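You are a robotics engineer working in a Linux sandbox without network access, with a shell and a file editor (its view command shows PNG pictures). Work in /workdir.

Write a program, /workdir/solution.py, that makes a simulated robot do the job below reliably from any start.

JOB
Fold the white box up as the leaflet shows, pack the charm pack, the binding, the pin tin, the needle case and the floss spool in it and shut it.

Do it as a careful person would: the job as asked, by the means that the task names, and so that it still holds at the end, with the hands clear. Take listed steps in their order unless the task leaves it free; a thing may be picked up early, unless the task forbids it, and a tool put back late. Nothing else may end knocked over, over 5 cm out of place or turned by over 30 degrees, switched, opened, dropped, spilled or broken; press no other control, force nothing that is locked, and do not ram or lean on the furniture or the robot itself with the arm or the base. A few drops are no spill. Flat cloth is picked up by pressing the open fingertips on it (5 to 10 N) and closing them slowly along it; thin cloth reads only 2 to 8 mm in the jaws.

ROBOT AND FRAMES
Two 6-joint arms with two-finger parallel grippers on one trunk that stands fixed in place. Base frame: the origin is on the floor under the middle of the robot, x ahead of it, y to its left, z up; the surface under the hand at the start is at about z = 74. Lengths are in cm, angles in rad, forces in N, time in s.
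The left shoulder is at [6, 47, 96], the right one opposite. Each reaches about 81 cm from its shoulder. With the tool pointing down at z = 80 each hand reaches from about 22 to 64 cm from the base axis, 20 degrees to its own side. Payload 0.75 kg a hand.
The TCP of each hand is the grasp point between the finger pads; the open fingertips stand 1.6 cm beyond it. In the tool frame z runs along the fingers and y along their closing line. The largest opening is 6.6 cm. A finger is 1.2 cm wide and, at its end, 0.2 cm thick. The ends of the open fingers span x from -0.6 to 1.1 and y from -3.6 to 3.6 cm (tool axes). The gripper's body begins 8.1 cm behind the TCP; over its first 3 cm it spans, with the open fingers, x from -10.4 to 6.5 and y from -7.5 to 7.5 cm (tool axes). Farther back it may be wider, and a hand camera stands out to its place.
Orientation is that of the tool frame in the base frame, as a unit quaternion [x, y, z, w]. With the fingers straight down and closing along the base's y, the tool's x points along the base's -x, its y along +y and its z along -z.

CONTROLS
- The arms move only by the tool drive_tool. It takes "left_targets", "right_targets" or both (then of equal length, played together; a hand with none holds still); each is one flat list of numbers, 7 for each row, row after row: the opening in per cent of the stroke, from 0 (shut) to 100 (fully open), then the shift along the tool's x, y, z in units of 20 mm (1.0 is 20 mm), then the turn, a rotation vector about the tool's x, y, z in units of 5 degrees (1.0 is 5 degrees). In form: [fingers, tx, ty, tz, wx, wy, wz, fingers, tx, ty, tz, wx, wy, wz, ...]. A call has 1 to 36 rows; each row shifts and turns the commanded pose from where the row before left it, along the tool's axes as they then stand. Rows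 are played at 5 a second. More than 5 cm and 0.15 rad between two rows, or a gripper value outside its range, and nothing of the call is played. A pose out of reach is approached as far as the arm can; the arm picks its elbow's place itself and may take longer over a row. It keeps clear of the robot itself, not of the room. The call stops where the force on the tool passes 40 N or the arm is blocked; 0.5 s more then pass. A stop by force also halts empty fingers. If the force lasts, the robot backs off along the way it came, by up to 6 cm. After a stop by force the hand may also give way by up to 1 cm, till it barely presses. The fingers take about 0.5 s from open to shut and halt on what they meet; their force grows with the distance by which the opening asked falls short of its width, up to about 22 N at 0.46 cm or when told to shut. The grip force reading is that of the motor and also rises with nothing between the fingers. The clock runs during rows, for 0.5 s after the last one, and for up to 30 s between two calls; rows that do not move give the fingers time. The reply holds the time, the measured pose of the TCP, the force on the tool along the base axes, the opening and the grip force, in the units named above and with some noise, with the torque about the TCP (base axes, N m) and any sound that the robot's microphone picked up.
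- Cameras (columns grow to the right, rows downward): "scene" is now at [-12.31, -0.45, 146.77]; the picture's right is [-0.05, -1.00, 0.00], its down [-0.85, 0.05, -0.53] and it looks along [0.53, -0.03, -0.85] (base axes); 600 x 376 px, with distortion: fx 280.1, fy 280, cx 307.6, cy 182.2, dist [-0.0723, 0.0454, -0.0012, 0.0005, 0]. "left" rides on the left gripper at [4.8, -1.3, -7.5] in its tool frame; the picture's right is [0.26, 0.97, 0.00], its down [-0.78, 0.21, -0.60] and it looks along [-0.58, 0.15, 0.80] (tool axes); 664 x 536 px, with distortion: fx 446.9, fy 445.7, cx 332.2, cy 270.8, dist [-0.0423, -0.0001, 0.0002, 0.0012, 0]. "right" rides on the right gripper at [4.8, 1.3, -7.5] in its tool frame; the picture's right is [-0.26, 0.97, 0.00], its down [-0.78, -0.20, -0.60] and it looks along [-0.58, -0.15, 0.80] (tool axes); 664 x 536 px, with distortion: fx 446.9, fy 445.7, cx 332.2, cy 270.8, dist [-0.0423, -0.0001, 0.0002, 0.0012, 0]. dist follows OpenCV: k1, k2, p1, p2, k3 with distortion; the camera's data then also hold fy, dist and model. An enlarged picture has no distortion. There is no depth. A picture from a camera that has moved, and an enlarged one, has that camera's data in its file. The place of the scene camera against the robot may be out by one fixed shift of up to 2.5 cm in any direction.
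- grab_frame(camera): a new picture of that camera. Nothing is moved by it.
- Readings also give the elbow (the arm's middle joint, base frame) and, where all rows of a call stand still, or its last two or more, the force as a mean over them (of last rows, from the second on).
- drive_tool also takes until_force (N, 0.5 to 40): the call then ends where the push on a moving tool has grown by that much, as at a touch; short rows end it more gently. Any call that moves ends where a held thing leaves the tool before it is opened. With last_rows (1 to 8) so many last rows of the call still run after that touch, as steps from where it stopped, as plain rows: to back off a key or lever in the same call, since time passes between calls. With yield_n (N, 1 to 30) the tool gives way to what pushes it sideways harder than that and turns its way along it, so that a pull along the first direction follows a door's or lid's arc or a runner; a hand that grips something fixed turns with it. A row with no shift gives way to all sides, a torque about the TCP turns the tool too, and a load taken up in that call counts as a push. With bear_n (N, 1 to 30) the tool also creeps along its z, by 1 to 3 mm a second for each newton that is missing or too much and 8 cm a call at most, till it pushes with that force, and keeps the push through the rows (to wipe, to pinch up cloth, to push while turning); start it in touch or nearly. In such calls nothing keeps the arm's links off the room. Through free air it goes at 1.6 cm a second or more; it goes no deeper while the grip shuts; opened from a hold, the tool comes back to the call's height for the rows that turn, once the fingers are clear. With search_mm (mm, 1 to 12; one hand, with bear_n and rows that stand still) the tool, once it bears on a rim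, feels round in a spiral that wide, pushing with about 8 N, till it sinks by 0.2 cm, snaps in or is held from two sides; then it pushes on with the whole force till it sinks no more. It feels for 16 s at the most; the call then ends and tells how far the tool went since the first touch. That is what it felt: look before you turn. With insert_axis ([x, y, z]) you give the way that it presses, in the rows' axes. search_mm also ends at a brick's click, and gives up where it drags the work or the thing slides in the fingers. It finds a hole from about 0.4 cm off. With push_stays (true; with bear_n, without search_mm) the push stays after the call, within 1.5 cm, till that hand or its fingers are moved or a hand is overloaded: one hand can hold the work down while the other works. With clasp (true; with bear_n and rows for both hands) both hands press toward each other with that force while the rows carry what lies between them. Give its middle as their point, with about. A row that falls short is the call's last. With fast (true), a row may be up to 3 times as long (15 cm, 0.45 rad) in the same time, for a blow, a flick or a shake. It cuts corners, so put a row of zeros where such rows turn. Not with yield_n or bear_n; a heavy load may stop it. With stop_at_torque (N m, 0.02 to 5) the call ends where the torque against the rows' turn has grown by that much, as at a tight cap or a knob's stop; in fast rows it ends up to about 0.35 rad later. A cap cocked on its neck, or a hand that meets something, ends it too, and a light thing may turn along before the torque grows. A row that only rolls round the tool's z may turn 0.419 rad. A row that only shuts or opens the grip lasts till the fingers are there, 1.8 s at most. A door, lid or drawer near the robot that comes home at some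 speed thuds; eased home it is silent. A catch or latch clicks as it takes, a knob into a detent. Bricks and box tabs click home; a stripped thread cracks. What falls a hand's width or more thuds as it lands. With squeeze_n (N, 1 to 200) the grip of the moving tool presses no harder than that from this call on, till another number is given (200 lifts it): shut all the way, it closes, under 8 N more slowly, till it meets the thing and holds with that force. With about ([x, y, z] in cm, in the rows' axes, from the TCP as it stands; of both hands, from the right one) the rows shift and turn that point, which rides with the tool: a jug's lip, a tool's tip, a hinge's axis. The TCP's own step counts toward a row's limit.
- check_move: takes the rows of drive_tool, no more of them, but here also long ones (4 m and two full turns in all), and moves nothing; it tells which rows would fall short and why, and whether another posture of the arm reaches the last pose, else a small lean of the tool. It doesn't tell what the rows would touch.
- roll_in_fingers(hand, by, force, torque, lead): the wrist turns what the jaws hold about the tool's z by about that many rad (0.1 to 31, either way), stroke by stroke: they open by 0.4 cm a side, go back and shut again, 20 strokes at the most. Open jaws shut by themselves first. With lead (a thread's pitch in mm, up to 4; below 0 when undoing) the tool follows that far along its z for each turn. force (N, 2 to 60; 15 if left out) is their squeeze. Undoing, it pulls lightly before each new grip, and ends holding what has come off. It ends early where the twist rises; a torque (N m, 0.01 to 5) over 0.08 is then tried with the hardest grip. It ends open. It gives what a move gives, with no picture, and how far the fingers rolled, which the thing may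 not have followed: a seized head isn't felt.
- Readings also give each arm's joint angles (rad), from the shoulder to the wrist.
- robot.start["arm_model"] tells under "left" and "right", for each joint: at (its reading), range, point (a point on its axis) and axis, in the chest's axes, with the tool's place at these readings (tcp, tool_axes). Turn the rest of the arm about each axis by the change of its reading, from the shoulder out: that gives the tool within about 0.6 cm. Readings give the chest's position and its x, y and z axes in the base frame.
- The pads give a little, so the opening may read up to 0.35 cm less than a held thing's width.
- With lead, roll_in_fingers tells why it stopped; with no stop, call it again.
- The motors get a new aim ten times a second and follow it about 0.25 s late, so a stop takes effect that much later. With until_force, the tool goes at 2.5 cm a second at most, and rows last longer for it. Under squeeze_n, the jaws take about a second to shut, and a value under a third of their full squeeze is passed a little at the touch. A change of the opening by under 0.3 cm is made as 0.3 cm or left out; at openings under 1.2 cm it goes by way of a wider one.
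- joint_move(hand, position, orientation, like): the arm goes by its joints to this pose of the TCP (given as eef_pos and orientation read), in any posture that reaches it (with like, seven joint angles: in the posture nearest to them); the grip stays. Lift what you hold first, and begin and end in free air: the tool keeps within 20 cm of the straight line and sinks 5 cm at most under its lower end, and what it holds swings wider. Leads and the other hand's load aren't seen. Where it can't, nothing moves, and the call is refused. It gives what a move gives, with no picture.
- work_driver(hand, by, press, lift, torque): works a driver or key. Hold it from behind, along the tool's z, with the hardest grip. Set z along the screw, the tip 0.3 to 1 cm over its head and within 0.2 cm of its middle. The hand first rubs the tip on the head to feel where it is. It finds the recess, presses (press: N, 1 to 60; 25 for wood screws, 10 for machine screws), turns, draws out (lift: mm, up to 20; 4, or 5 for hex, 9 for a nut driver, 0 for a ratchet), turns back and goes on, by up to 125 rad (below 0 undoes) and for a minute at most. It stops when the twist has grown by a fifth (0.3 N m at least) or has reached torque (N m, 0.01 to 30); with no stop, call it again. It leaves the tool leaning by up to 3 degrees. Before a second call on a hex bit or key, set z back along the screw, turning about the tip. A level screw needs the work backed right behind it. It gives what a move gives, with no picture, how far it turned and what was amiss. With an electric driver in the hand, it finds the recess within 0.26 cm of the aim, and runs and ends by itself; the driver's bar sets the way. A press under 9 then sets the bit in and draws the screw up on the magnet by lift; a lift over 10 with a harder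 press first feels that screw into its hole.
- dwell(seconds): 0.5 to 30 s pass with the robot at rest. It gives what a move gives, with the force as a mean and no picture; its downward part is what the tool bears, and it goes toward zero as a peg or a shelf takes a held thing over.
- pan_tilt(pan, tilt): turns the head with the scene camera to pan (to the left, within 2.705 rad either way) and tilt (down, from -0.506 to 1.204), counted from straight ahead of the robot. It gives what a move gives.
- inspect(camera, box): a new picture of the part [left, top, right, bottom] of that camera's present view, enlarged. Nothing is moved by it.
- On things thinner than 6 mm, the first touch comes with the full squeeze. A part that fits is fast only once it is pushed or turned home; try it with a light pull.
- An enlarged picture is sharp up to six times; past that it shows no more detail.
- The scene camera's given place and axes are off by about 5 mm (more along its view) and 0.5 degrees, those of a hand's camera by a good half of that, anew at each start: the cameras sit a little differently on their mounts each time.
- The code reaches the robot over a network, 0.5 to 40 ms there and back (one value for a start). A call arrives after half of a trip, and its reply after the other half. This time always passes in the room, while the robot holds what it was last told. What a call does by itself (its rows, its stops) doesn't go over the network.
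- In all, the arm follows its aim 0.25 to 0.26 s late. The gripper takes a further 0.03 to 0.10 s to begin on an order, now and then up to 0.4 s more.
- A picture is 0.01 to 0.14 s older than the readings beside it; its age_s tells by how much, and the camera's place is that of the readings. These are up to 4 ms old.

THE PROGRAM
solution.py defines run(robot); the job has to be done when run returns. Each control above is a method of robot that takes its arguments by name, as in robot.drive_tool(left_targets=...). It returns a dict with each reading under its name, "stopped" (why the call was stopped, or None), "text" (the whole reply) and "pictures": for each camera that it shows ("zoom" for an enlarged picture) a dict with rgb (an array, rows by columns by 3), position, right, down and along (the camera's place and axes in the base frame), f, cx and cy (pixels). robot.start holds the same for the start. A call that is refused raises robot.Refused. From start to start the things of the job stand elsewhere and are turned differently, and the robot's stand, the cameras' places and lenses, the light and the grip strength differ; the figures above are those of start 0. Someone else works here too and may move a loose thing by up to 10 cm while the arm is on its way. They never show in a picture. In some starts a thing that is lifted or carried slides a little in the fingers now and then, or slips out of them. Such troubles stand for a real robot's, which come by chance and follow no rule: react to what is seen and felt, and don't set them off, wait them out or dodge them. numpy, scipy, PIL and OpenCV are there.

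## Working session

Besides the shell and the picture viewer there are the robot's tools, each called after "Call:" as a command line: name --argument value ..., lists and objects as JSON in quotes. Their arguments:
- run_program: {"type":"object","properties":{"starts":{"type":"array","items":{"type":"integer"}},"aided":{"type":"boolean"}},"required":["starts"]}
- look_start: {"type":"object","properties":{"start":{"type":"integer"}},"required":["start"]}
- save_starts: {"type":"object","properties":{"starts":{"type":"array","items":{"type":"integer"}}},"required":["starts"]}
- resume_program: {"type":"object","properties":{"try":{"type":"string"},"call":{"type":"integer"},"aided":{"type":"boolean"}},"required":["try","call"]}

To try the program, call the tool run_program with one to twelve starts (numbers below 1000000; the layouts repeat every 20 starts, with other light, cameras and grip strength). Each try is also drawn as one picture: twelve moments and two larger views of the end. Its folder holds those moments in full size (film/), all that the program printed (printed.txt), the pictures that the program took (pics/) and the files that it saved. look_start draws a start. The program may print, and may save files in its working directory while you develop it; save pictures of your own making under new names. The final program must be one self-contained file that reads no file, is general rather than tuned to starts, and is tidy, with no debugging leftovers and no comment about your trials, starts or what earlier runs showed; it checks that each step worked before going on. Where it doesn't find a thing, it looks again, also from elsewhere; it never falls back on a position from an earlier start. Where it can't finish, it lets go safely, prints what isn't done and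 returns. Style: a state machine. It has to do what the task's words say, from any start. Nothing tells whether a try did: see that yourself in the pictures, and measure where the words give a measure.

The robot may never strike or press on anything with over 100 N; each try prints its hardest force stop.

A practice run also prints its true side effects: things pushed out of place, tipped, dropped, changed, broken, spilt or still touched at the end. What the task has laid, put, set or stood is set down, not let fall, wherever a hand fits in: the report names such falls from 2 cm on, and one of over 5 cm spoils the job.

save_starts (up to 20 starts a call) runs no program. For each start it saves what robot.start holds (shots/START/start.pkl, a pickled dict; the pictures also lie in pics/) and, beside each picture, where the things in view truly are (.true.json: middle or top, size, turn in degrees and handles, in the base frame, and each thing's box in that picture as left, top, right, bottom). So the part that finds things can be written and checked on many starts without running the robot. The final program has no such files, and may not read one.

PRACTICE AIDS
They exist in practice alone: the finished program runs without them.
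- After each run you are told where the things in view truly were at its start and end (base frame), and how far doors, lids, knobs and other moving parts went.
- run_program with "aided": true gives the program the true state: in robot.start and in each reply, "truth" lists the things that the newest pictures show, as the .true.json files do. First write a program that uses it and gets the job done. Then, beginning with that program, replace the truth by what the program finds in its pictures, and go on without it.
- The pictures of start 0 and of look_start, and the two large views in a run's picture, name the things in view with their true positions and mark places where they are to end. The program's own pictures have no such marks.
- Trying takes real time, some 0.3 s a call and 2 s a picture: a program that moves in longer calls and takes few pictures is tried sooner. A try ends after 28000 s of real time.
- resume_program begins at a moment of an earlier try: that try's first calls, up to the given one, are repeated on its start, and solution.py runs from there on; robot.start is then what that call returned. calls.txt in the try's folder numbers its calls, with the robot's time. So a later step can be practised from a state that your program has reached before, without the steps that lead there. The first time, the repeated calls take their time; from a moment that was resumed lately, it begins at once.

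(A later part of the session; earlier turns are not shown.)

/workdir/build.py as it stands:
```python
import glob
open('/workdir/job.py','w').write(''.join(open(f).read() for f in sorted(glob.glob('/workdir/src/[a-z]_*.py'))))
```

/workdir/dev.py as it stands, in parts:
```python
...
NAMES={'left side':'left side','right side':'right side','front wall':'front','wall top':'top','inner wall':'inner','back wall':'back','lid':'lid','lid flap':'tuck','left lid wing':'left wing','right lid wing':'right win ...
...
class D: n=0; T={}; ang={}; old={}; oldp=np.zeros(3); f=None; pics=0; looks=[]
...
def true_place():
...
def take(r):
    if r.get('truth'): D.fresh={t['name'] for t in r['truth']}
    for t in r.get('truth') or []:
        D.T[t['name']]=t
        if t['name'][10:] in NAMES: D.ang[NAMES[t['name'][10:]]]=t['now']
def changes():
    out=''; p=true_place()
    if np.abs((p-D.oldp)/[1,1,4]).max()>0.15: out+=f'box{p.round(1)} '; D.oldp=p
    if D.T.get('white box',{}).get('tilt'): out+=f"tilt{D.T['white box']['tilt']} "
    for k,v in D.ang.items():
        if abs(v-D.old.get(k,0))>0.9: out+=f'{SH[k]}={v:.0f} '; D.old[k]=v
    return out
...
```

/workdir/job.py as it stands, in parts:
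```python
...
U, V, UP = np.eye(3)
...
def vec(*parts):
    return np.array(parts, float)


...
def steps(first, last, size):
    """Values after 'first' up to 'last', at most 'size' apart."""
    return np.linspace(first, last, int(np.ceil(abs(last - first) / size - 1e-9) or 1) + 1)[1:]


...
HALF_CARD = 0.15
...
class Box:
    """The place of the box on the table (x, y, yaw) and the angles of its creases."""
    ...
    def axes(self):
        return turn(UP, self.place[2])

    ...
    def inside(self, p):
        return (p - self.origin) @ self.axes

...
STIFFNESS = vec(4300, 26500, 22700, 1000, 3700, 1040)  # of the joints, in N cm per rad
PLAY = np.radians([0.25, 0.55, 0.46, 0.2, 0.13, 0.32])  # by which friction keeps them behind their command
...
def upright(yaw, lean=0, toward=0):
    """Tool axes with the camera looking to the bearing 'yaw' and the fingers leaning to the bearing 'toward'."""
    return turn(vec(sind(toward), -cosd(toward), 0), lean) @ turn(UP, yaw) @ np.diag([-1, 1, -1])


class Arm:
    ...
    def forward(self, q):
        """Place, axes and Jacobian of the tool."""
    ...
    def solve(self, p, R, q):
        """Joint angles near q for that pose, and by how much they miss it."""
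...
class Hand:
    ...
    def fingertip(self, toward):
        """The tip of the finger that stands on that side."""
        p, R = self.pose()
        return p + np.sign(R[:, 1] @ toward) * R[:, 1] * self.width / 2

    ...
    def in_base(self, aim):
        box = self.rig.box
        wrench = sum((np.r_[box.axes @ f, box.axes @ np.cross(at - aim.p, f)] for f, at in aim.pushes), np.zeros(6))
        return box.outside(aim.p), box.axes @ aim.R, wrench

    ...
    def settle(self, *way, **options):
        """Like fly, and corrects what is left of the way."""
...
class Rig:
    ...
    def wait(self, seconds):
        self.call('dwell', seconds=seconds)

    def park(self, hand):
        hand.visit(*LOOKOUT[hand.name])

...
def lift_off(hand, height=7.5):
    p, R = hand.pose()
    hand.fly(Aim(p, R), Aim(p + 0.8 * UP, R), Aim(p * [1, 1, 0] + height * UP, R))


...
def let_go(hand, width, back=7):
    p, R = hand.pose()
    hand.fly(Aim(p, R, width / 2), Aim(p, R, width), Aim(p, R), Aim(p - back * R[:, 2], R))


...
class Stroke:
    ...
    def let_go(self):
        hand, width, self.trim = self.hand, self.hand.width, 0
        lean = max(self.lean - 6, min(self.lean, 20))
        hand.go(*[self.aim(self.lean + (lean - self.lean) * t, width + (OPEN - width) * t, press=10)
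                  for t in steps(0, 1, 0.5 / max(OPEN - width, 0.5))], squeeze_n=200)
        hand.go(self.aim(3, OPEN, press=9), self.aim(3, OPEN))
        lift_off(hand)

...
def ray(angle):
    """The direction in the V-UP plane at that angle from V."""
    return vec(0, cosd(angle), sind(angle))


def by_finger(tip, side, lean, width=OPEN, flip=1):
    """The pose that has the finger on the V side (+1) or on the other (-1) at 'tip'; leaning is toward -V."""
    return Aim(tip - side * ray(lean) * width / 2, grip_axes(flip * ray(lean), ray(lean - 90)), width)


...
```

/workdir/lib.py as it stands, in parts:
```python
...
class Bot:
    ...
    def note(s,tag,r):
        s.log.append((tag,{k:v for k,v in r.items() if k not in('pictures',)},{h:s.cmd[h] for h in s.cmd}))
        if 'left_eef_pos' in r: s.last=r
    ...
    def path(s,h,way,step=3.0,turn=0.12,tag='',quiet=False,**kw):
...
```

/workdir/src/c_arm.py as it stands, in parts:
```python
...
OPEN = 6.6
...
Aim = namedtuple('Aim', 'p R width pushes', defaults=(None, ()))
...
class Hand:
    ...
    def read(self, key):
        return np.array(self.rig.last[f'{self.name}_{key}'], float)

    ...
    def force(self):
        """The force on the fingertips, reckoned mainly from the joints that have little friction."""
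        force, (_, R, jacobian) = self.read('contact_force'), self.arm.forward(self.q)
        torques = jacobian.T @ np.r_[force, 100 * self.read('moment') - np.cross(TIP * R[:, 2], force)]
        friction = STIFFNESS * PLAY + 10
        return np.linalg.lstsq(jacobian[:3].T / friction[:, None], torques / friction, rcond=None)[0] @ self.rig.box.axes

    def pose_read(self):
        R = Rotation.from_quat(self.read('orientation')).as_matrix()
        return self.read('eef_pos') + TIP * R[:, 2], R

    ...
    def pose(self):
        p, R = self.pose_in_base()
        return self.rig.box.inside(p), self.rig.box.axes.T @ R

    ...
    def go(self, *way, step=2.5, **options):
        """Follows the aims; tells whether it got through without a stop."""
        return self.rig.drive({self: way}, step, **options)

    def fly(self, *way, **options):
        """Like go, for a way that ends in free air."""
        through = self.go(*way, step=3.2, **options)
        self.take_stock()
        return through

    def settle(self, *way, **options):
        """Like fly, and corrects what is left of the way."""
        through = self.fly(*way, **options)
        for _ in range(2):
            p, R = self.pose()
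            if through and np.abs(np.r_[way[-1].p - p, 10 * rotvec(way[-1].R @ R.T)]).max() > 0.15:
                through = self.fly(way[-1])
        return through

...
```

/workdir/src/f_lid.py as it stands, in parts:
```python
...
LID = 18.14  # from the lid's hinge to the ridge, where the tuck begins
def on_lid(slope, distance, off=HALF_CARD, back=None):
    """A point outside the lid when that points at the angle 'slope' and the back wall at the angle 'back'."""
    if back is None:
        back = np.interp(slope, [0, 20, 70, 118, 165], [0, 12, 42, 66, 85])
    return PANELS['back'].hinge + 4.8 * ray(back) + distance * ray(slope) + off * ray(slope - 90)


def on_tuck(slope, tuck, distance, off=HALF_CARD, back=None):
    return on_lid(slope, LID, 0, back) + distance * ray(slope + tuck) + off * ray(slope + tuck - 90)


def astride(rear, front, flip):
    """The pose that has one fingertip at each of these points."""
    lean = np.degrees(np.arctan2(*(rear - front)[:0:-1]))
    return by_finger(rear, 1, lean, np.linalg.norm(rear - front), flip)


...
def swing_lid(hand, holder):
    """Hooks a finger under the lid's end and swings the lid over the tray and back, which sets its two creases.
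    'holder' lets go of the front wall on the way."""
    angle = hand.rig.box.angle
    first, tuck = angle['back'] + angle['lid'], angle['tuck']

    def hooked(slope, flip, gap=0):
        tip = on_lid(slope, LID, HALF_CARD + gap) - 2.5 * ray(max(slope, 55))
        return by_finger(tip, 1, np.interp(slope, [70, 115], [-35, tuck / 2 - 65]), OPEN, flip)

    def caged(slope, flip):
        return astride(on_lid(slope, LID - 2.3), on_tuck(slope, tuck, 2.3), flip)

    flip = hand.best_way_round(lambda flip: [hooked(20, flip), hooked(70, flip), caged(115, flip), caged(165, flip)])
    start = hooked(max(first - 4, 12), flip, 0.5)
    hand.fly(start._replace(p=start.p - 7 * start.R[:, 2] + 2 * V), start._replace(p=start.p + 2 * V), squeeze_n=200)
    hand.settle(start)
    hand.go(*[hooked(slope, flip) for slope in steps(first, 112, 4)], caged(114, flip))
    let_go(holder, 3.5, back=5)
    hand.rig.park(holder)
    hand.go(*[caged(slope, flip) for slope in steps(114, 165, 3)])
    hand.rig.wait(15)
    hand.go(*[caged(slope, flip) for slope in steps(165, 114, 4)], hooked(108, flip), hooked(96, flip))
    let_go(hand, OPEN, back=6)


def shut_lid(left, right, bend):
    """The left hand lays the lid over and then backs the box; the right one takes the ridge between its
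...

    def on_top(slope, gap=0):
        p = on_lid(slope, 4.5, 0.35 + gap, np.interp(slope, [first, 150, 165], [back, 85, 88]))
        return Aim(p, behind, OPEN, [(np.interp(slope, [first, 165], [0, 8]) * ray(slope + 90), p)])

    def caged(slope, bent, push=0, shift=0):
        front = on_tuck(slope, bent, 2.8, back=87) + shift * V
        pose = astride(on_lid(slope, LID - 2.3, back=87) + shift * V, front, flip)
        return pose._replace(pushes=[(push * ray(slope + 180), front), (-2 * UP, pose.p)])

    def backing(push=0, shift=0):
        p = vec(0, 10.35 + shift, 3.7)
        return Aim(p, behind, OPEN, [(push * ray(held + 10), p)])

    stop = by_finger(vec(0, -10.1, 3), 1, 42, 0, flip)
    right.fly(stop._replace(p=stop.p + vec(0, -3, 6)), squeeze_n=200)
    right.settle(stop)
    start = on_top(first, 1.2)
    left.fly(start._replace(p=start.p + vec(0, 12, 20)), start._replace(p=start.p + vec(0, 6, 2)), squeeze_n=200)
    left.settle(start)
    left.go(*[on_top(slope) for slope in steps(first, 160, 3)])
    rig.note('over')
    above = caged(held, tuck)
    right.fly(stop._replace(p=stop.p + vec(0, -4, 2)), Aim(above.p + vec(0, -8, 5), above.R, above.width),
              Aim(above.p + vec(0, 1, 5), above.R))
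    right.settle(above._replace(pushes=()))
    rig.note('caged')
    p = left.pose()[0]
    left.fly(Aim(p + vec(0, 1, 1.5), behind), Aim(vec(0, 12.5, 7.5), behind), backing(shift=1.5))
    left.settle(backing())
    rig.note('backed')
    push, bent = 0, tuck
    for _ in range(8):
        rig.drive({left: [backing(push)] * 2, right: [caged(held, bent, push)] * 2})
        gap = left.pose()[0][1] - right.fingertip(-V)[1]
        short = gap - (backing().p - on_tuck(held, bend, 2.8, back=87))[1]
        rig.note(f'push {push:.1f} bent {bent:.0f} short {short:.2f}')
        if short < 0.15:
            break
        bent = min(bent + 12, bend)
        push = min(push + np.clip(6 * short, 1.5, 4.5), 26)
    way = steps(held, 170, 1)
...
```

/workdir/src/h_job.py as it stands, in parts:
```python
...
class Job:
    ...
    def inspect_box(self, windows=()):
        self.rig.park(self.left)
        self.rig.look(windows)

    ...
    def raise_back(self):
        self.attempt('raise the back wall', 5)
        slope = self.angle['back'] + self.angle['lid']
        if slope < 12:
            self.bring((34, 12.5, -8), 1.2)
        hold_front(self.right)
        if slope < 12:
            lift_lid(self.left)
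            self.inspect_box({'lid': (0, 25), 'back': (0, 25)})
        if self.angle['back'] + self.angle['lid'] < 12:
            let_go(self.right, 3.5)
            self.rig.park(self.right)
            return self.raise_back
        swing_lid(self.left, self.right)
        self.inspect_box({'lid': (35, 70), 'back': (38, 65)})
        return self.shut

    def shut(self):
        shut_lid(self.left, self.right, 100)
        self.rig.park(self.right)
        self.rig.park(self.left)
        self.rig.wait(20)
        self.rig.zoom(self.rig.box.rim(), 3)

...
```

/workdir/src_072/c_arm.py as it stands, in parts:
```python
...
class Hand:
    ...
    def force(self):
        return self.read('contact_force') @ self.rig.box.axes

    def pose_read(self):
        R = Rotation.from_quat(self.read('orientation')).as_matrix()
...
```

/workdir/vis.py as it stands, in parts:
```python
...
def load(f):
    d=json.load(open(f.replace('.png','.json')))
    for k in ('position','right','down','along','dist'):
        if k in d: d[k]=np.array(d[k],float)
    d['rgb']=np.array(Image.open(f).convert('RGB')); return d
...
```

```bash
cd /workdir && python3 show.py 074 604 645
```

```text
##### 074_start1
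[604] take_hold l p=[9.2 -1.7 8.9] e=[0.1 0.3 -0.3] F=[-7 9 1] w=3.5 g=0 | box[35.3 13.7 13.] LF=90 Ls=90 Fw=90 Wt=80 Iw=99 LB=85 RF=90 Rs=90 LW=99 RB=84 RW=94 Tk=78 
[605] take_hold l p=[9.2 -2.2 2.2] e=[0. -0.2 -0.] F=[1 0 3] w=3.5 g=0 | 
[606] take_hold l p=[8.9 -2.1 1.9] e=[-0.2 -0.1 -0.3] F=[5 -8 -3] w=3.5 g=0 | 
[607] take_hold l p=[9. -1.8 1.9] e=[-0.1 0.2 -0.3] F=[6 -10 -5] w=3.5 g=0 | 
[608] take_hold l p=[9.2 -2. 2.3] e=[0.1 0. 0.1] F=[2 -5 0] w=0.18 g=25 | 
[609] carry l p=[6.4 -5.7 2.8] e=[0.2 0. 0.5] F=[-5 10 1] w=0.18 g=25 | box[34.1 12.6 -7.2] tilt1 
[610] let_go l p=[6.4 -5.5 10.1] e=[0.1 0.2 0.3] F=[1 0 -4] w=3.52 g=0 | 
 LOOK 0.2s place=[34.2 12.3 -7.3] err=[0.07 -0.18 -0.34] Fw=91(+2) Iw=100(+1) LB=84(-1) LF=87(-3) Ls=90(+0) LW=98(-1) RB=84(-0) RF=87(-3) Rs=90(-0) RW=92(-2) Tk=78(-0)
[613] take_hold r p=[-4.2 -9.5 8.6] e=[0. -0.2 -0.8] F=[-3 -13 1] w=3.45 g=0 | 
[614] take_hold r p=[-2.7 -9.3 2.5] e=[0.3 0. 0.] F=[-1 2 4] w=3.45 g=0 | 
[615] take_hold r p=[-3. -9.3 2.3] e=[0. 0. -0.2] F=[3 8 -1] w=3.45 g=0 | 
[616] take_hold r p=[-3.2 -9.5 2.1] e=[-0.2 -0.2 -0.4] F=[3 13 -5] w=3.45 g=0 | 
[617] take_hold r p=[-3. -9.3 2.5] e=[-0. 0. -0.] F=[1 -2 -5] w=0.85 g=25 | box[34.3 12.5 -7.5] 
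[618] hold_front r p=[-3.7 -9.3 2.4] e=[-0.6 -0. -0.1] F=[-1 -11 2] w=0.85 g=25 | box[33.7 12.5 -8.2] tilt1 
[619] take_hold l p=[0.4 34. 8.8] e=[0.4 -0.4 -0.2] F=[0 0 0] w=3.52 g=0 | tilt1 
[620] take_hold l p=[0.2 33.3 2.2] e=[0.2 0.2 0.1] F=[0 1 2] w=3.52 g=0 | tilt1 
[621] take_hold l p=[-0.1 33. 2.] e=[-0.1 -0.1 -0.1] F=[2 1 3] w=3.52 g=0 | tilt1 
[622] take_hold l p=[-0.2 33. 2.1] e=[-0.2 -0. -0.1] F=[1 1 -2] w=0.21 g=25 | tilt1 
[623] lift_lid l p=[0. 22.9 19.1] e=[0. 0.2 0.] F=[-6 4 0] w=0.21 g=25 | tilt1 Lid=20 Tk=80 
[624] lift_lid dwell | tilt1 
[625] lift_lid l p=[-0.3 30.8 10.1] e=[-0.3 0. 0.1] F=[-1 -1 4] w=0.21 g=25 | tilt1 Lid=7 Tk=78 
[626] let_go l p=[-0.2 29.8 16.2] e=[0.1 0.1 0.2] F=[1 1 -4] w=3.96 g=0 | tilt1 Lid=5 
 LOOK 0.5s place=[33.8 12.3 -8.2] err=[0.12 -0.17 -0.3] Bw=6(+6) Fw=92(+2) Iw=100(+0) LB=83(-2) LF=87(-3) Ls=91(+1) LW=99(+0) Lid=9(+5) RB=85(-0) RF=87(-3) Rs=90(+0) RW=9
[629] swing_lid l p=[0.3 29.7 3.7] e=[0.3 -0.5 -0.] F=[1 1 4] w=6.55 g=0 | tilt1 
[630] swing_lid l p=[0.1 28.2 3.8] e=[0.1 0. 0.] F=[4 2 -6] w=6.55 g=0 | tilt1 
[631] swing_lid l p=[0.2 4.6 20.2] e=[0.2 0.8 0.4] F=[-1 5 3] w=5.77 g=25 | box[34. 12.2 -8.] tilt1 Iw=100 Lid=9 Tk=86 
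[632] let_go r p=[-2.8 -10.1 6.9] e=[0.9 -0.6 -0.4] F=[1 -2 -7] w=3.61 g=2 | box[33.8 9.4 -8.] tilt13 Fw=90 Iw=99 Lid=13 Tk=100 
[633] swing_lid r p=[-0.8 -21.1 16.] e=[-5.4 16.9 -12.] F=[-1 -3 -2] w=3.52 g=0 STOP in row 6 (left hand): the held thing left the tool; the commanded pose is now the | b
[634] swing_lid l p=[0.8 -4.5 11.7] e=[0.8 2.4 3.3] F=[-5 10 -1] w=3.84 g=2 | box[32. -9.7 -7.] tilt29 Lid=53 Tk=100 
[635] swing_lid dwell | tilt29 Tk=101 
[636] swing_lid l p=[0.1 12.3 21.4] e=[0.1 4.3 0.1] F=[8 -2 -2] w=6.58 g=0 | box[32.3 -7.7 -10.4] tilt33 Tk=72 
[637] let_go l p=[0.4 21.2 24.4] e=[0.3 4.9 -1.5] F=[1 0 -5] w=6.58 g=0 | box[32.3 -8.1 -9.8] tilt28 
Traceback (most recent call last):
 File "/workdir/dev.py", line 86, in run
 log(f'== {name} @{D.n}'); s=getattr(job,name)(); name=s and s.__name__
 ~~~~~~~~~~~~~~~~~^^
 File "/workdir/job.py", line 1294, in raise_back
 self.inspect_box({'lid': (35, 70), 'back': (38, 65)})
 ~~~~~~~~~~~~~~~~^^^^^^^^^^^^^^^^^^^^^^^^^^^^^^^^^^^^^
 File "/workdir/job.py", line 1162, in inspect_box
 self.rig.look(windows)
 ~~~~~~~~~~~~~^^^^^^^^^
 File "/workdir/dev.py", line 53, in look
 t=time.process_time(); before=self.box; r=look0(self,*a,**kw); b=self.box; e=b.place-true_place()
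 ~~~~~^^^^^^^^^^^^^^
 File "/workdir/job.py", line 679, in look
 raise Trouble('the box is not to be seen')
job.Trouble: the box is not to be seen
```

View /workdir/runs/074_start1/film.png

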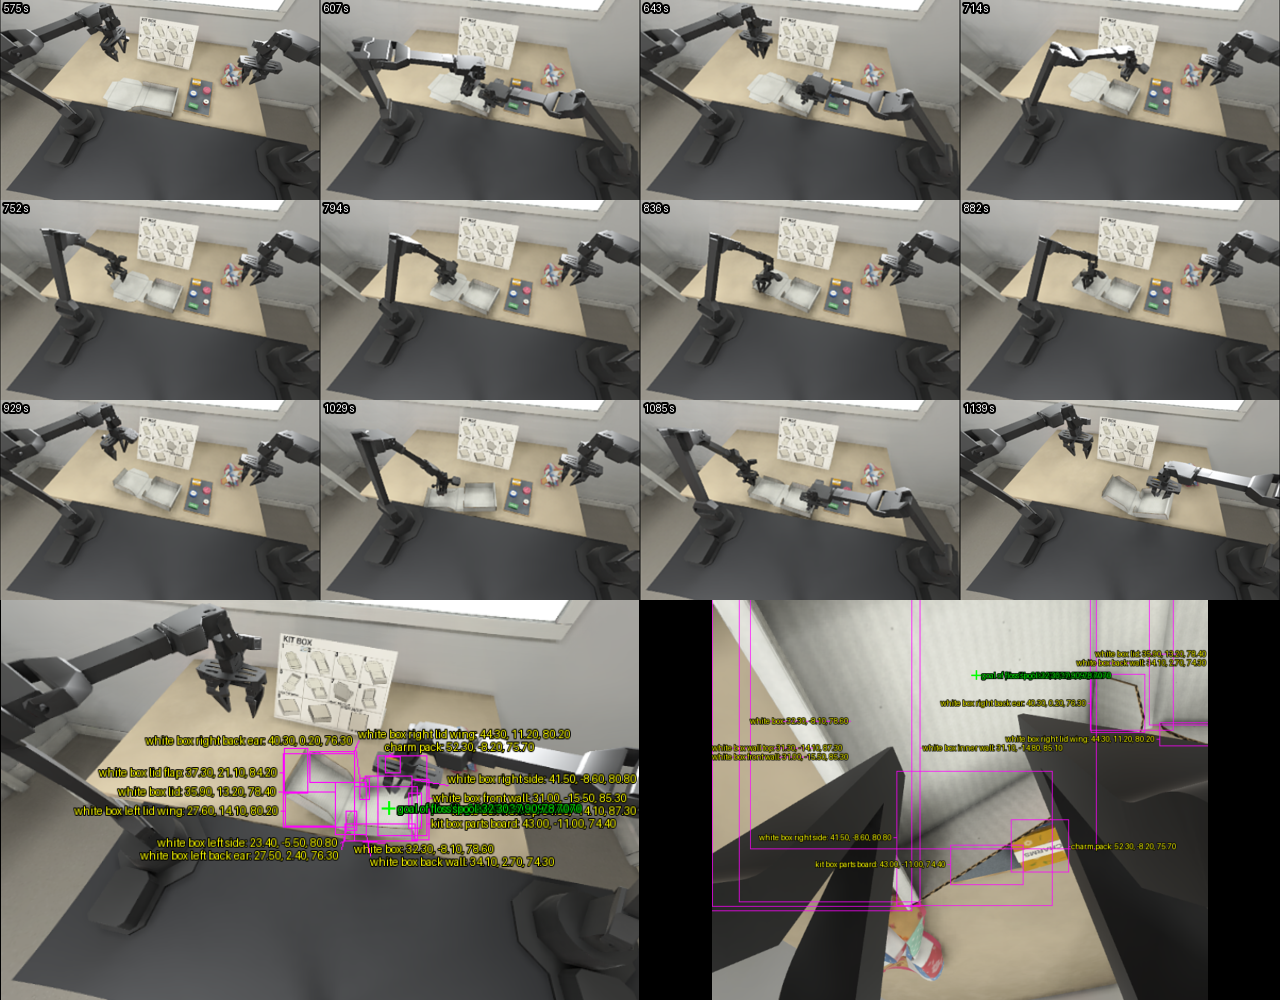

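```bash
cd /workdir && python3 - <<'EOF'
import re
def sub(f,a,b):
    s=open(f).read(); assert a in s,(f,a); open(f,'w').write(s.replace(a,b,1))
s=open('src/c_arm.py').read()
i=s.index('        """The force on the fingertips'); j=s.index('    def pose_read')
open('src/c_arm.py','w').write(s[:i]+"        return self.read('contact_force') @ self.rig.box.axes\n\n"+s[j:])
sub('src/c_arm.py',".max() > 0.15:",".max() > 0.25:")
f='src/f_lid.py'
sub(f,"[0, 12, 42, 66, 85]","[0, 12, 42, 70, 85]")
sub(f,'''        tip = on_lid(slope, LID, HALF_CARD + gap) - 2.5 * ray(max(slope, 55))
        return by_finger(tip, 1, np.interp(slope, [70, 115], [-35, tuck / 2 - 65]), OPEN, flip)
''','''        tip = on_lid(slope, LID, HALF_CARD + gap) - np.interp(slope, [60, 100], [2.5, 1.7]) * ray(max(slope, 55))
        return by_finger(tip, 1, -35, width, flip)
''')
sub(f,"def hooked(slope, flip, gap=0):","def hooked(slope, flip, gap=0, width=OPEN):")
sub(f,"astride(on_lid(slope, LID - 2.3), on_tuck(slope, tuck, 2.3), flip)","astride(on_lid(slope, LID - 1.7), on_tuck(slope, tuck, 2.1), flip)")
sub(f,'''    hand.go(*[hooked(slope, flip) for slope in steps(first, 112, 4)], caged(114, flip))
    let_go(holder, 3.5, back=5)
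    hand.rig.park(holder)
    hand.go(*[caged(slope, flip) for slope in steps(114, 165, 3)])
    hand.rig.wait(15)
    hand.go(*[caged(slope, flip) for slope in steps(165, 114, 4)], hooked(108, flip), hooked(96, flip))
''','''    hand.go(*[hooked(slope, flip) for slope in steps(first, 120, 4)])
    hand.go(*[hooked(120, flip, 0, width) for width in steps(OPEN, caged(122, flip).width, 0.5)], caged(122, flip),
            squeeze_n=5)
    let_go(holder, 2.5, back=3.5)
    holder.fly(Aim(holder.pose()[0] + vec(0, -10, 2), holder.pose()[1]))
    hand.rig.park(holder)
    hand.go(*[caged(slope, flip) for slope in steps(122, 165, 3)], squeeze_n=200)
    hand.rig.wait(15)
    hand.go(*[caged(slope, flip) for slope in steps(165, 110, 4)])
''')
sub(f,"    let_go(hand, OPEN, back=6)\n","    p, R = hand.pose()\n    hand.fly(Aim(p + vec(0, 2, 2), R), Aim(p + vec(0, 6, 8), R, OPEN))\n")
sub('src/h_job.py',"self.inspect_box({'lid': (0, 25), 'back': (0, 25)})","self.inspect_box({'lid': (0, 15), 'back': (0, 25)})")
EOF
python3 - <<'EOF'
s=open('/workdir/dev.py').read()
s=s.replace("def changes():","""def back_angle():
    if 'white box lid' in D.fresh and 'white box' in D.T and not D.T['white box'].get('tilt',0)>2:
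        p=true_place(); d=J.Box(p).inside(np.array(D.T['white box lid']['pivot']))
        if 'white box back wall' not in D.fresh: D.ang['back']=np.degrees(np.arctan2(d[2]-0.15,d[1]-9.66))
def changes():""")
s=s.replace("        if t['name'][10:] in NAMES: D.ang[NAMES[t['name'][10:]]]=t['now']\n","        if t['name'][10:] in NAMES: D.ang[NAMES[t['name'][10:]]]=t['now']\n    if r.get('truth'): back_angle()\n")
open('/workdir/dev.py','w').write(s)
EOF
python3 build.py && python3 fake.py
```

```text
None 608 [0. 0. 0.] 
sim time 1128.1000000000026
```

Call:
resume_program --try "runs/073_start1" --call 603 --aided true

```text
start 1: the program ran to its end; ended at 1213 s after 58 calls; force stops 0; side effects: none; picture: runs/075_start1/film.png
truly, at the start (base frame, cm): white box middle [42.2, 22.7, 74.1], turned -7.0 degrees; charm pack middle [52.3, -8.2, 75.7], turned -91.0 degrees; white box inside top [42.3, 22.9, 74.3], turned -7.0 degrees; binding middle [46.7, -15.3, 75.9], turned -95.0 degrees; pin tin middle [42.4, -6.9, 75.7], turned -95.0 degrees; needle case middle [33.3, -7.7, 75.6], turned -101.0 degrees; floss spool middle [37.2, -15.0, 76.0], turned -95.0 degrees; kit box parts board middle [43.0, -11.0, 74.4], turned -95.0 degrees; white box left front ear middle [29.3, 11.9, 74.1], turned to -0.0 degrees (shut 90.0, open 0.0); white box left side middle [30.8, 24.1, 74.1], turned to 0.0 degrees (shut 90.0, open 0.0); white box front wall middle [40.8, 10.7, 74.1], turned to -0.0 degrees (shut 90.0, open 0.0); white box wall top middle [40.5, 8.0, 74.1], turned to -0.0 degrees (shut 90.0, open 0.0); white box inner wall middle [40.2, 5.3, 74.1], turned to 0.0 degrees (shut 90.0, open 0.0); white box left back ear middle [32.2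, 36.0, 74.1], turned to 0.0 degrees (shut 90.0, open 0.0); white box right front ear middle [52.3, 9.2, 74.1], turned to -0.0 degrees (shut 90.0, open 0.0); white box right side middle [53.7, 21.3, 74.1], turned to 0.0 degrees (shut 90.0, open 0.0)
truly, at the end (base frame, cm): white box middle [33.6, 11.3, 74.1], turned -7.0 degrees; charm pack middle [52.3, -8.2, 75.7], turned -91.0 degrees; white box inside top [33.6, 11.5, 74.3], turned -7.0 degrees; binding middle [46.7, -15.3, 75.9], turned -95.0 degrees; pin tin middle [42.4, -6.9, 75.7], turned -95.0 degrees; needle case middle [33.3, -7.7, 75.6], turned -101.0 degrees; floss spool middle [37.2, -15.0, 76.0], turned -95.0 degrees; white box lid flap middle [34.5, 18.2, 96.5], turned to 52.9 degrees (shut 90.0, open 0.0); white box lid middle [35.0, 22.0, 86.8], turned to 52.3 degrees (shut 90.0, open 0.0); white box left lid wing middle [26.4, 21.2, 86.7], turned to 99.1 degrees (shut 90.0, open 0.0); white box right lid wing middle [43.2, 18.9, 86.7], turned to 93.5 degrees (shut 90.0, open 0.0); white box back wall middle [35.0, 22.4, 76.0], turned to 50.3 degrees (shut 90.0, open 0.0); white box left back ear middle [28.4, 21.5, 76.6], turned to 86.7 degrees (shut 90.0, open 0.0); white box right back ear middle [41.2, 19.9, 76.6], turned to 86.7 degrees (shut 90.0, open 0.0); kit box parts board middle [43.0, -11.0, 74.4], turned -95.0 degrees; white box left side middle [24.5, 12.5, 76.6], turned to 89.6 degrees (shut 90.0, open 0.0)
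truly, parts that move: white box left front ear turns from 90 (shut) to 0 (open) degrees: -0 at the start, -0 to 90.9 on the way, 89.6 at the end; white box left side turns from 90 (shut) to 0 (open) degrees: 0 at the start, 0 to 89.7 on the way, 89.6 at the end; white box front wall turns from 90 (shut) to 0 (open) degrees: -0 at the start, -0 to 90.6 on the way, 89.5 at the end; white box wall top turns from 90 (shut) to 0 (open) degrees: -0 at the start, -0 to 81.4 on the way, 81.4 at the end; white box inner wall turns from 90 (shut) to 0 (open) degrees: 0 at the start, 0 to 99.8 on the way, 97.7 at the end; white box left back ear turns from 90 (shut) to 0 (open) degrees: 0 at the start, 0 to 94.1 on the way, 86.7 at the end; white box right front ear turns from 90 (shut) to 0 (open) degrees: -0 at the start, -0 to 90.9 on the way, 89.6 at the end; white box right side turns from 90 (shut) to 0 (open) degrees: 0 at the start, 0 to 90.1 on the way, 89.7 at the end
resumed (np.float64(0.0020000000000000018), -73, '073_start1', 603)
None 661 [33.6 11.3 -7. ] LF=90 Ls=90 Fw=90 Wt=81 Iw=98 LB=87 RF=90 Rs=90 Bw=50 LW=99 Lid=52 RB=87 RW=94 Tk=53
```

```bash
cd /workdir && python3 show.py 075 612 700
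```

```text
##### 075_start1
[612] take_hold r p=[-3. -9.3 2.6] e=[0. 0. 0.1] F=[1 2 3] w=3.45 g=0 | 
[613] take_hold r p=[-3. -9.3 2.4] e=[0. 0. -0.1] F=[0 4 6] w=0.85 g=25 | Iw=100 
[614] hold_front r p=[-3. -9.3 2.3] e=[-0. -0. -0.] F=[-2 -7 16] w=0.85 g=25 | 
[615] take_hold l p=[-0.1 34.3 8.7] e=[-0.1 -0.1 -0.2] F=[1 0 2] w=3.52 g=0 | 
[616] take_hold l p=[-0. 33. 2.2] e=[-0. 0. 0.] F=[1 2 2] w=3.52 g=0 | 
[617] take_hold l p=[0. 33.1 2.1] e=[0. 0.1 -0.1] F=[1 3 3] w=0.21 g=24 | 
[618] lift_lid l p=[0.1 23.1 19.1] e=[0.1 0.4 0.1] F=[-5 6 1] w=0.21 g=25 | tilt1 Bw=37 Lid=19 Tk=81 
[619] lift_lid dwell | tilt1 
[620] lift_lid l p=[0.2 30.9 10.3] e=[0.2 0.1 0.3] F=[0 0 3] w=0.21 g=25 | Bw=15 Lid=7 Tk=78 
[621] let_go l p=[0.2 29.8 16.4] e=[-0. 0.1 0.2] F=[0 0 -6] w=3.96 g=0 | Bw=9 Lid=4 
 LOOK 0.3s place=[33.9 12.5 -7.8] err=[0.02 -0.27 -0.54] Bw=5(-4) Fw=91(+2) Iw=100(+0) LB=85(-0) LF=87(-3) Ls=90(+0) LW=99(-0) Lid=9(+5) RB=85(+0) RF=87(-3) Rs=90(+0) RW=
[624] swing_lid l p=[0.2 29.6 3.8] e=[0.2 -0.6 0.1] F=[1 1 4] w=6.55 g=0 | box[33.9 12.8 -8.] 
[625] swing_lid l p=[0. 28.2 3.6] e=[0. 0. -0.1] F=[6 4 -6] w=6.55 g=0 | 
[626] swing_lid l p=[0.2 0.8 20.4] e=[0.2 0.4 -0.5] F=[-7 5 -1] w=6.55 g=0 | Bw=91 Lid=24 
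[627] swing_lid l p=[0.2 1.1 19.1] e=[0.2 0.1 -0.1] F=[-5 4 1] w=3.22 g=1 | Lid=27 Tk=112 
[628] let_go r p=[-4. -9.2 5.3] e=[-0.4 0.1 -0.5] F=[1 3 -5] w=2.53 g=0 | box[33.8 12.6 -7.] Wt=81 Iw=98 Bw=90 Tk=115 
[629] swing_lid r p=[-3.8 -19.5 7.6] e=[0.2 -0.3 0.3] F=[3 11 -2] w=2.53 g=0 | 
[630] swing_lid r p=[4.3 -38.5 27.7] e=[-0. -0.2 -0.3] F=[-1 0 -5] w=2.53 g=0 | RB=90 
[631] swing_lid l p=[0.2 -6.4 7.9] e=[0.2 0.8 -0.7] F=[-8 14 3] w=3.27 g=2 | box[33.9 12.9 -7.] Bw=91 Lid=75 Tk=111 
[632] swing_lid dwell | Tk=109 
[633] swing_lid l p=[-0.1 5. 20.3] e=[-0.1 0.2 -0.5] F=[8 -4 0] w=3.17 g=0 | box[33.8 13.6 -7.6] LB=88 Bw=61 Lid=52 RB=88 Tk=79 
[634] swing_lid l p=[-0.2 11.2 28.] e=[-0.1 0.2 -0.3] F=[0 -1 -5] w=6.58 g=0 | Bw=51 Lid=45 
 LOOK 0.3s place=[34. 13.9 -8.1] err=[0.17 0.31 -0.09] Bw=52(+2) Fw=91(+2) Iw=100(+2) LB=85(-2) LF=87(-3) Ls=90(+0) LW=98(-2) Lid=44(-1) RB=85(-2) RF=87(-3) Rs=90(+0) RW=
== shut @636
[637] shut_lid r p=[0. -13. 9.] e=[0. 0.1 -0.] F=[-4 -7 4] w=0.0 g=19 | 
[638] shut_lid r p=[0.1 -10.1 3.1] e=[0.1 -0. 0.1] F=[-2 -7 5] w=0.0 g=18 | box[33.9 14. -7.9] 
[639] shut_lid l p=[-0. 19.5 10.9] e=[-0. -0.1 0.3] F=[2 1 2] w=6.58 g=0 | Bw=49 Lid=44 
[640] shut_lid l p=[-0.1 13.7 8.4] e=[-0.1 0.1 -0.1] F=[2 0 4] w=6.58 g=0 | 
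[641] shut_lid l p=[-0.3 5.6 6.2] e=[-0.3 -0.2 -0.6] F=[-5 2 5] w=6.6 g=0 | box[33.6 14.2 -7.4] Bw=87 Lid=79 RB=89 
 # over
[642] shut_lid r p=[0.1 -5.8 13.3] e=[0.1 0.2 -0.4] F=[-5 -12 0] w=4.0 g=0 | LB=89 
[643] shut_lid r p=[0.4 -6.9 9.] e=[0.4 0. 0.3] F=[1 3 3] w=4.0 g=0 | 
[644] shut_lid r p=[-0.1 -7.1 8.4] e=[-0.1 -0.1 -0.3] F=[3 7 1] w=4.0 g=0 | 
[645] shut_lid r p=[-0.3 -7. 8.5] e=[-0.3 -0.1 -0.2] F=[-1 -2 -4] w=4.0 g=0 | 
 # caged
[646] shut_lid l p=[0.5 11.8 3.8] e=[0.5 -0. 0.1] F=[-4 2 4] w=6.58 g=0 | Lid=78 
[647] shut_lid l p=[-0.1 10.7 3.5] e=[-0.1 0.3 -0.2] F=[3 2 -1] w=6.58 g=0 | Tk=82 
[648] shut_lid l p=[0.2 10.4 3.7] e=[0.2 0.1 0.] F=[-2 4 0] w=6.58 g=0 | box[33.7 13.8 -7.5] Lid=77 Tk=88 
 # backed
[649] shut_lid l p=[-0.1 10.3 3.6] e=[-0.1 -0.1 -0.1] F=[1 2 -2] w=6.58 g=0 r p=[0.2 -7. 8.9] e=[0.2 -0.1 0.1] F=[-3 -7 -2] w=4.03 g=1 | box[34.1 13.6 -7.8] Tk=90 
 # push 0.0 bent 83 short 0.79
[650] shut_lid l p=[-0.5 9.1 3.9] e=[-0.5 -1.2 0.2] F=[-2 4 -1] w=6.58 g=0 r p=[-0.3 -6.5 8.6] e=[-0.3 0.2 -0.1] F=[6 11 -2] w=3.75 g=1 | box[33.6 12.6 -8.6] Lid=74 Tk=12
 # push 4.5 bent 95 short -1.17
[651] shut_lid l p=[-0.7 8.8 4.] e=[-0.7 -1.6 0.3] F=[-1 2 -1] w=6.58 g=0 r p=[-0.6 -6.5 7.2] e=[-0.6 0.5 0.6] F=[0 1 5] w=3.66 g=2 | box[33.4 12.4 -9.2] Bw=88 Lid=76 Tk=
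 # lowered
[652] shut_lid l p=[-0.4 9.6 3.8] e=[-0.4 -0.8 0.1] F=[3 -2 0] w=6.58 g=0 r p=[-0.2 -7.3 6.8] e=[-0.2 -0. 0.2] F=[-4 -10 2] w=4.0 g=2 | box[33.6 12. -8.6] Bw=90 Tk=128 
 # relaxed
[653] shut_lid r p=[-0. -8.8 8.1] e=[0.2 0.1 0.5] F=[-5 -15 1] w=6.6 g=0 | Lid=75 Tk=80 
[654] shut_lid r p=[0. -8.7 6.9] e=[0.2 0.5 2.3] F=[0 1 28] w=6.53 g=0 | Bw=86 Lid=83 Tk=71 
 # pressed
[655] shut_lid dwell | LF=91 Fw=91 LB=94 RF=91 Bw=91 Lid=87 Tk=31 
[656] shut_lid l p=[-0.2 14.6 12.] e=[-0.2 -0.4 0.] F=[0 0 -5] w=6.58 g=0 | box[33.7 11.9 -8.] 
[657] lift_off r p=[0.2 -9.4 11.7] e=[0.2 0.1 -0.3] F=[0 -1 -4] w=6.6 g=0 | box[33.6 11.6 -8.] LF=90 Fw=90 RF=90 Bw=84 Lid=69 Tk=52 
[658] shut r p=[4.6 -39.7 28.6] e=[-0.1 -0.1 0.6] F=[6 7 2] w=6.6 g=0 | box[33.6 11.3 -7.6] LB=87 Bw=50 Lid=52 RB=87 
[659] shut l p=[-0.5 18. 29.9] e=[0. -0.1 -0.1] F=[-6 3 -4] w=6.58 g=0 | 
[660] shut dwell | 
[661] shut inspect | 
== END None 661
```

```bash
cd /workdir && cat > t3.py <<'EOF'
import pickle,numpy as np,job as J
from job import *
np.set_printoptions(precision=3,suppress=True)
job,name,T,ang=pickle.load(open('runs/075_start1/state_0636.pkl','rb'))
for h,a in ((job.left,Aim(vec(0,10.35,3.7),upright(90,45,-90))),(job.left,Aim(vec(0,5.6,6.5),upright(90,45,-90))),(job.left,Aim(vec(0,10.35,3.7),upright(90,55,-90))),(job.right,by_finger(vec(0,-6,9),1,35,4,1))):
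    q,e=h.arm.solve(*h.in_base(a)[:2],h.q); Jv=job.rig.box.axes.T@h.arm.forward(q)[2][:3]
    print(h.name,q,e); print(Jv@np.diag(1/STIFFNESS)@Jv.T); print('play',np.abs(Jv*PLAY).sum(1))
EOF
python3 t3.py; grep -E "^\[(648|649|650|651|652|653)\]" runs/075_start1/log.txt | sed 's/.*|//'
```

```text
left [0.24  0.483 2.199 1.228 0.845 0.632] 0.0008349965912106934
[[ 0.383  0.085  0.096]
 [ 0.085  0.331 -0.091]
 [ 0.096 -0.091  0.14 ]]
play [0.667 0.243 0.497]
left [0.382 0.409 2.173 1.245 0.812 0.79 ] 4.212853562891501e-06
[[ 0.387  0.114  0.097]
 [ 0.114  0.341 -0.107]
 [ 0.097 -0.107  0.162]]
play [0.636 0.306 0.564]
left [0.165 0.575 2.189 1.34  1.    0.452] 4.837695596309915e-06
[[ 0.454  0.091  0.109]
 [ 0.091  0.298 -0.078]
 [ 0.109 -0.078  0.157]]
play [0.658 0.194 0.466]
right [1.021 0.662 1.491 0.525 0.474 0.753] 0.00017463886441499324
[[ 0.867 -0.219  0.043]
 [-0.219  0.209  0.131]
 [ 0.043  0.131  0.229]]
play [0.469 0.508 0.898]
 box[33.7 13.8 -7.5] Lid=77 Tk=88 
 box[34.1 13.6 -7.8] Tk=90 
 box[33.6 12.6 -8.6] Lid=74 Tk=127 
 box[33.4 12.4 -9.2] Bw=88 Lid=76 Tk=134 
 box[33.6 12.  -8.6] Bw=90 Tk=128 
 Lid=75 Tk=80 
```

View /workdir/runs/075_start1/film.png

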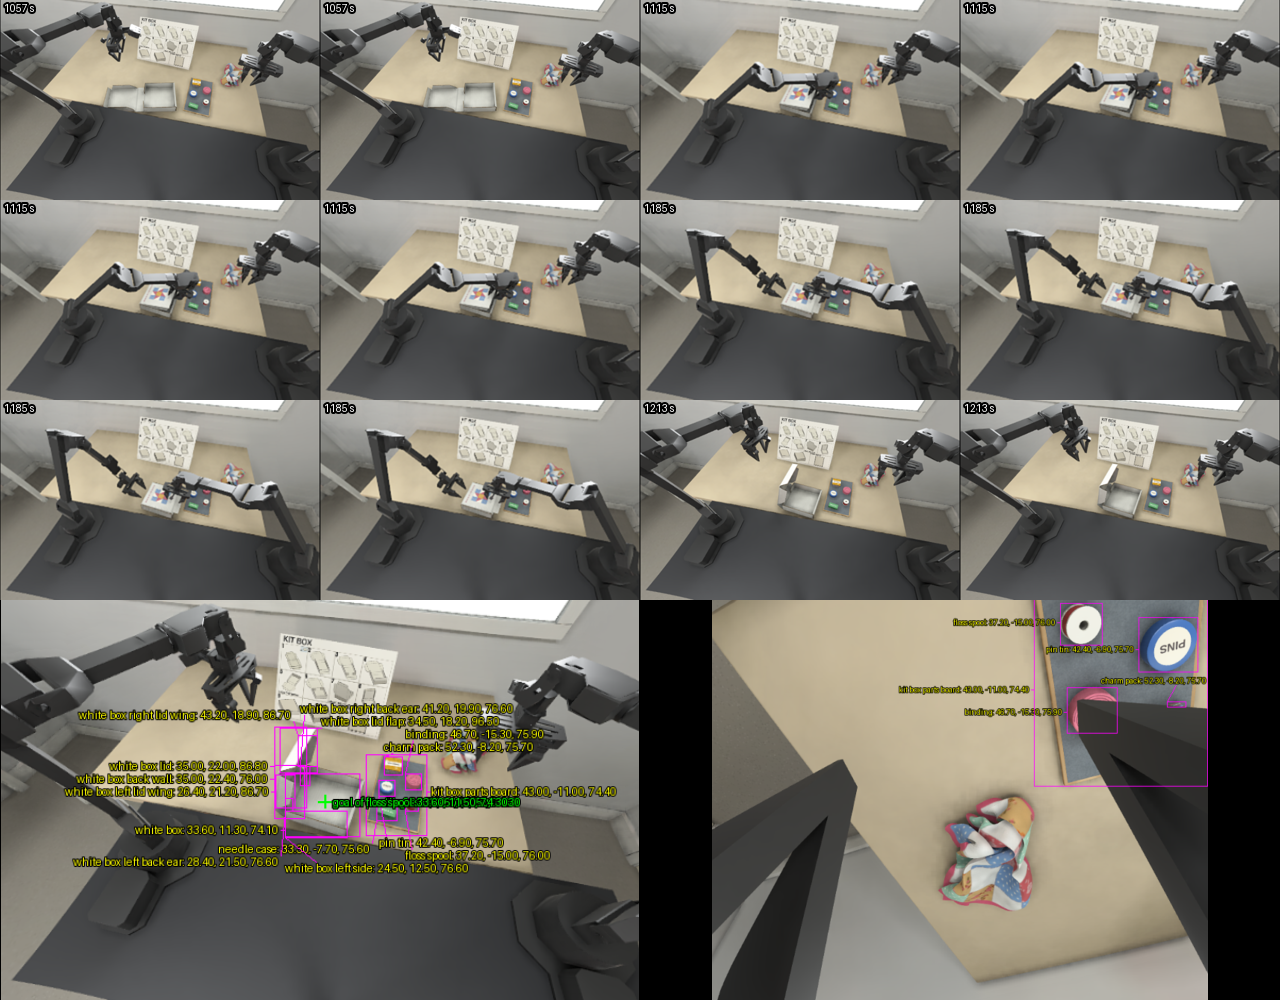

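```bash
cd /workdir && python3 - <<'EOF'
def sub(f,a,b):
    s=open(f).read(); assert a in s,(f,a); open(f,'w').write(s.replace(a,b,1))
f='src/f_lid.py'
sub(f,"np.interp(slope, [0, 20, 70, 118, 165], [0, 12, 42, 70, 85])","np.interp(slope, [0, 20, 45, 114], [0, 13, 27, 90])")
sub(f,'''    def caged(slope, flip):
        return astride(on_lid(slope, LID - 1.7), on_tuck(slope, tuck, 2.1), flip)
''','''    def caged(slope, flip, back=90):
        return astride(on_lid(slope, LID - 1.9, back=back), on_tuck(slope, tuck, 2.3, back=back), flip)
''')
sub(f,"np.interp(slope, [60, 100], [2.5, 1.7])","np.interp(slope, [60, 100], [2.5, 1.9])")
sub(f,"hand.go(*[caged(slope, flip) for slope in steps(165, 110, 4)])","hand.go(*[caged(slope, flip, slope / 2 + 5) for slope in steps(165, 110, 4)])")
s=open(f).read()
i=s.index("    def on_top(slope")
s=s[:i]+'''    def on_top(slope, gap=0):
        p = on_lid(slope, 4.5, 0.35 + gap, np.interp(slope, [first, 150, 165], [back, 85, 88]))
        return Aim(p, behind, OPEN, [(np.interp(slope, [first, 165], [0, 4]) * ray(slope + 90), p)])

    def fingertips(slope, bent):
        return on_lid(slope, LID - 2.3, back=89), on_tuck(slope, bent, 2.6, back=89)

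    stop = by_finger(vec(0, -10.1, 3), 1, 42, 0, flip)
    right.fly(stop._replace(p=stop.p + vec(0, -3, 6)), squeeze_n=200)
    right.settle(stop)
    start = on_top(first, 1.2)
    left.fly(start._replace(p=start.p + vec(0, 12, 20)), start._replace(p=start.p + vec(0, 6, 2)), squeeze_n=200)
    left.settle(start)
    left.go(*[on_top(slope) for slope in steps(first, 160, 3)])
    rig.note('over')
    above = astride(*fingertips(held, tuck), flip)
    right.fly(stop._replace(p=stop.p + vec(0, -4, 2)), Aim(above.p + vec(0, -8, 5), above.R, above.width),
              Aim(above.p + vec(0, 1, 5), above.R))
    right.settle(above)
    rig.note('caged')
    backstop = vec(0, 10.3, 3.7)
    left.fly(Aim(left.pose()[0] + vec(0, 1, 1.5), behind), Aim(vec(0, 12.5, 7.5), behind), Aim(backstop + 1.5 * V, behind))
    left.settle(Aim(backstop, behind))
    rig.note('backed')
    shift = (left.pose()[0] - backstop) * V
    right.go(*[astride(*(fingertips(held, bent) + shift), flip) for bent in steps(tuck, bend - 8, 6)])
    for _ in range(4):
        short = (left.pose()[0] - backstop + fingertips(held, bend)[1] - right.fingertip(-V))[1]
        rig.note(f'short {short:.2f} tips {right.fingertip(V).round(1)} {right.fingertip(-V).round(1)}')
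        if short < 0.15:
            break
        shift = shift + (0.7 * short - 0.3) * V
        right.go(astride(*(fingertips(held, bend) + shift), flip))
    right.go(*[astride(*(fingertips(slope, bend) + shift), flip) for slope in steps(held, 169.5, 1)])
    rig.note(f'lowered {right.fingertip(V).round(1)} {right.fingertip(-V).round(1)}')
    rear, front = fingertips(169.5, bend) + shift
    for rear_z, front_v, front_z in ((7.0, 0, 5.6), (6.4, -0.5, 5.7), (6.2, -3, 5.7), (5.0, -3.3, 4.4)):
        way = np.linspace([rear, front], [(*rear[:2], rear_z), (0, shift[1] - 8.5 + front_v, front_z)], 5)[1:]
        right.go(*[astride(*tips, flip) for tips in way])
        rear, front = way[-1]
        rig.note(f'{right.fingertip(V).round(1)} {right.fingertip(-V).round(1)}')
    right.go(*[astride(rear, front, flip)._replace(pushes=[(-6 * UP, rear)])] * 3)
    rig.note(f'pressed {right.fingertip(V).round(1)}')
    rig.wait(15)
    left.fly(Aim(backstop + 3 * V, behind), Aim(vec(0, 15, 12), behind))
    lift_off(right, 12)
'''
open(f,'w').write(s)
sub('src/h_job.py',"shut_lid(self.left, self.right, 100)","shut_lid(self.left, self.right, 98)")
EOF
python3 build.py && python3 fake.py; cat > solution.py <<'EOF'
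import sys; sys.path.insert(0,'/workdir')
import dev
def run(robot): dev.run(robot)
EOF
```

```text
None 609 [0. 0. 0.] 
sim time 1128.4000000000024
```

Call:
resume_program --try "runs/075_start1" --call 636 --aided true

```text
start 1: the program ran to its end; ended at 1215 s after 27 calls; force stops 0; side effects: none; picture: runs/076_start1/film.png
truly, at the start (base frame, cm): white box middle [42.2, 22.7, 74.1], turned -7.0 degrees; charm pack middle [52.3, -8.2, 75.7], turned -91.0 degrees; white box inside top [42.3, 22.9, 74.3], turned -7.0 degrees; binding middle [46.7, -15.3, 75.9], turned -95.0 degrees; pin tin middle [42.4, -6.9, 75.7], turned -95.0 degrees; needle case middle [33.3, -7.7, 75.6], turned -101.0 degrees; floss spool middle [37.2, -15.0, 76.0], turned -95.0 degrees; kit box parts board middle [43.0, -11.0, 74.4], turned -95.0 degrees; white box left front ear middle [29.3, 11.9, 74.1], turned to -0.0 degrees (shut 90.0, open 0.0); white box left side middle [30.8, 24.1, 74.1], turned to 0.0 degrees (shut 90.0, open 0.0); white box front wall middle [40.8, 10.7, 74.1], turned to -0.0 degrees (shut 90.0, open 0.0); white box wall top middle [40.5, 8.0, 74.1], turned to -0.0 degrees (shut 90.0, open 0.0); white box inner wall middle [40.2, 5.3, 74.1], turned to 0.0 degrees (shut 90.0, open 0.0); white box left back ear middle [32.2, 36.0, 74.1], turned to 0.0 degrees (shut 90.0, open 0.0); white box right front ear middle [52.3, 9.2, 74.1], turned to -0.0 degrees (shut 90.0, open 0.0); white box right side middle [53.7, 21.3, 74.1], turned to 0.0 degrees (shut 90.0, open 0.0)
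truly, at the end (base frame, cm): white box middle [33.4, 13.0, 74.1], turned -8.0 degrees; charm pack middle [52.3, -8.2, 75.7], turned -91.0 degrees; white box inside top [33.5, 13.2, 74.3], turned -8.0 degrees; binding middle [46.7, -15.3, 75.9], turned -95.0 degrees; pin tin middle [42.4, -6.9, 75.7], turned -95.0 degrees; needle case middle [33.3, -7.7, 75.6], turned -101.0 degrees; floss spool middle [37.2, -15.0, 76.0], turned -95.0 degrees; white box back wall middle [34.7, 22.7, 76.6], turned to 87.3 degrees (shut 90.0, open 0.0); white box left back ear middle [28.3, 23.1, 76.6], turned to 89.4 degrees (shut 90.0, open 0.0); white box right back ear middle [41.1, 21.5, 76.6], turned to 89.4 degrees (shut 90.0, open 0.0); white box lid middle [33.5, 13.7, 79.2], turned to 91.4 degrees (shut 90.0, open 0.0); white box left lid wing middle [25.2, 14.5, 77.3], turned to 99.2 degrees (shut 90.0, open 0.0); kit box parts board middle [43.0, -11.0, 74.4], turned -95.0 degrees; white box right lid wing middle [42.0, 12.3, 77.3], turned to 93.7 degrees (shut 90.0, open 0.0); white box left side middle [24.3, 14.2, 76.6], turned to 89.6 degrees (shut 90.0, open 0.0); white box right side middle [42.5, 11.8, 76.6], turned to 89.7 degrees (shut 90.0, open 0.0)
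truly, parts that move: white box left front ear turns from 90 (shut) to 0 (open) degrees: -0 at the start, -0 to 89.6 on the way, 89.6 at the end; white box left side turns from 90 (shut) to 0 (open) degrees: 0 at the start, 0 to 89.7 on the way, 89.6 at the end; white box front wall turns from 90 (shut) to 0 (open) degrees: -0 at the start, -0 to 89.8 on the way, 89.5 at the end; white box wall top turns from 90 (shut) to 0 (open) degrees: -0 at the start, -0 to 81.3 on the way, 81.2 at the end; white box inner wall turns from 90 (shut) to 0 (open) degrees: 0 at the start, 0 to 99.8 on the way, 97.8 at the end; white box left back ear turns from 90 (shut) to 0 (open) degrees: 0 at the start, 0 to 89.6 on the way, 89.4 at the end; white box right front ear turns from 90 (shut) to 0 (open) degrees: -0 at the start, -0 to 89.6 on the way, 89.6 at the end; white box right side turns from 90 (shut) to 0 (open) degrees: 0 at the start, 0 to 90.1 on the way, 89.7 at the end
resumed (np.float64(0.0), -75, '075_start1', 636)
None 663 [33.4 13.  -7.6] LF=90 Ls=90 Fw=90 Wt=81 Iw=98 LB=89 RF=90 Rs=90 Bw=87 LW=99 Lid=91 RB=89 RW=94 Tk=88
```

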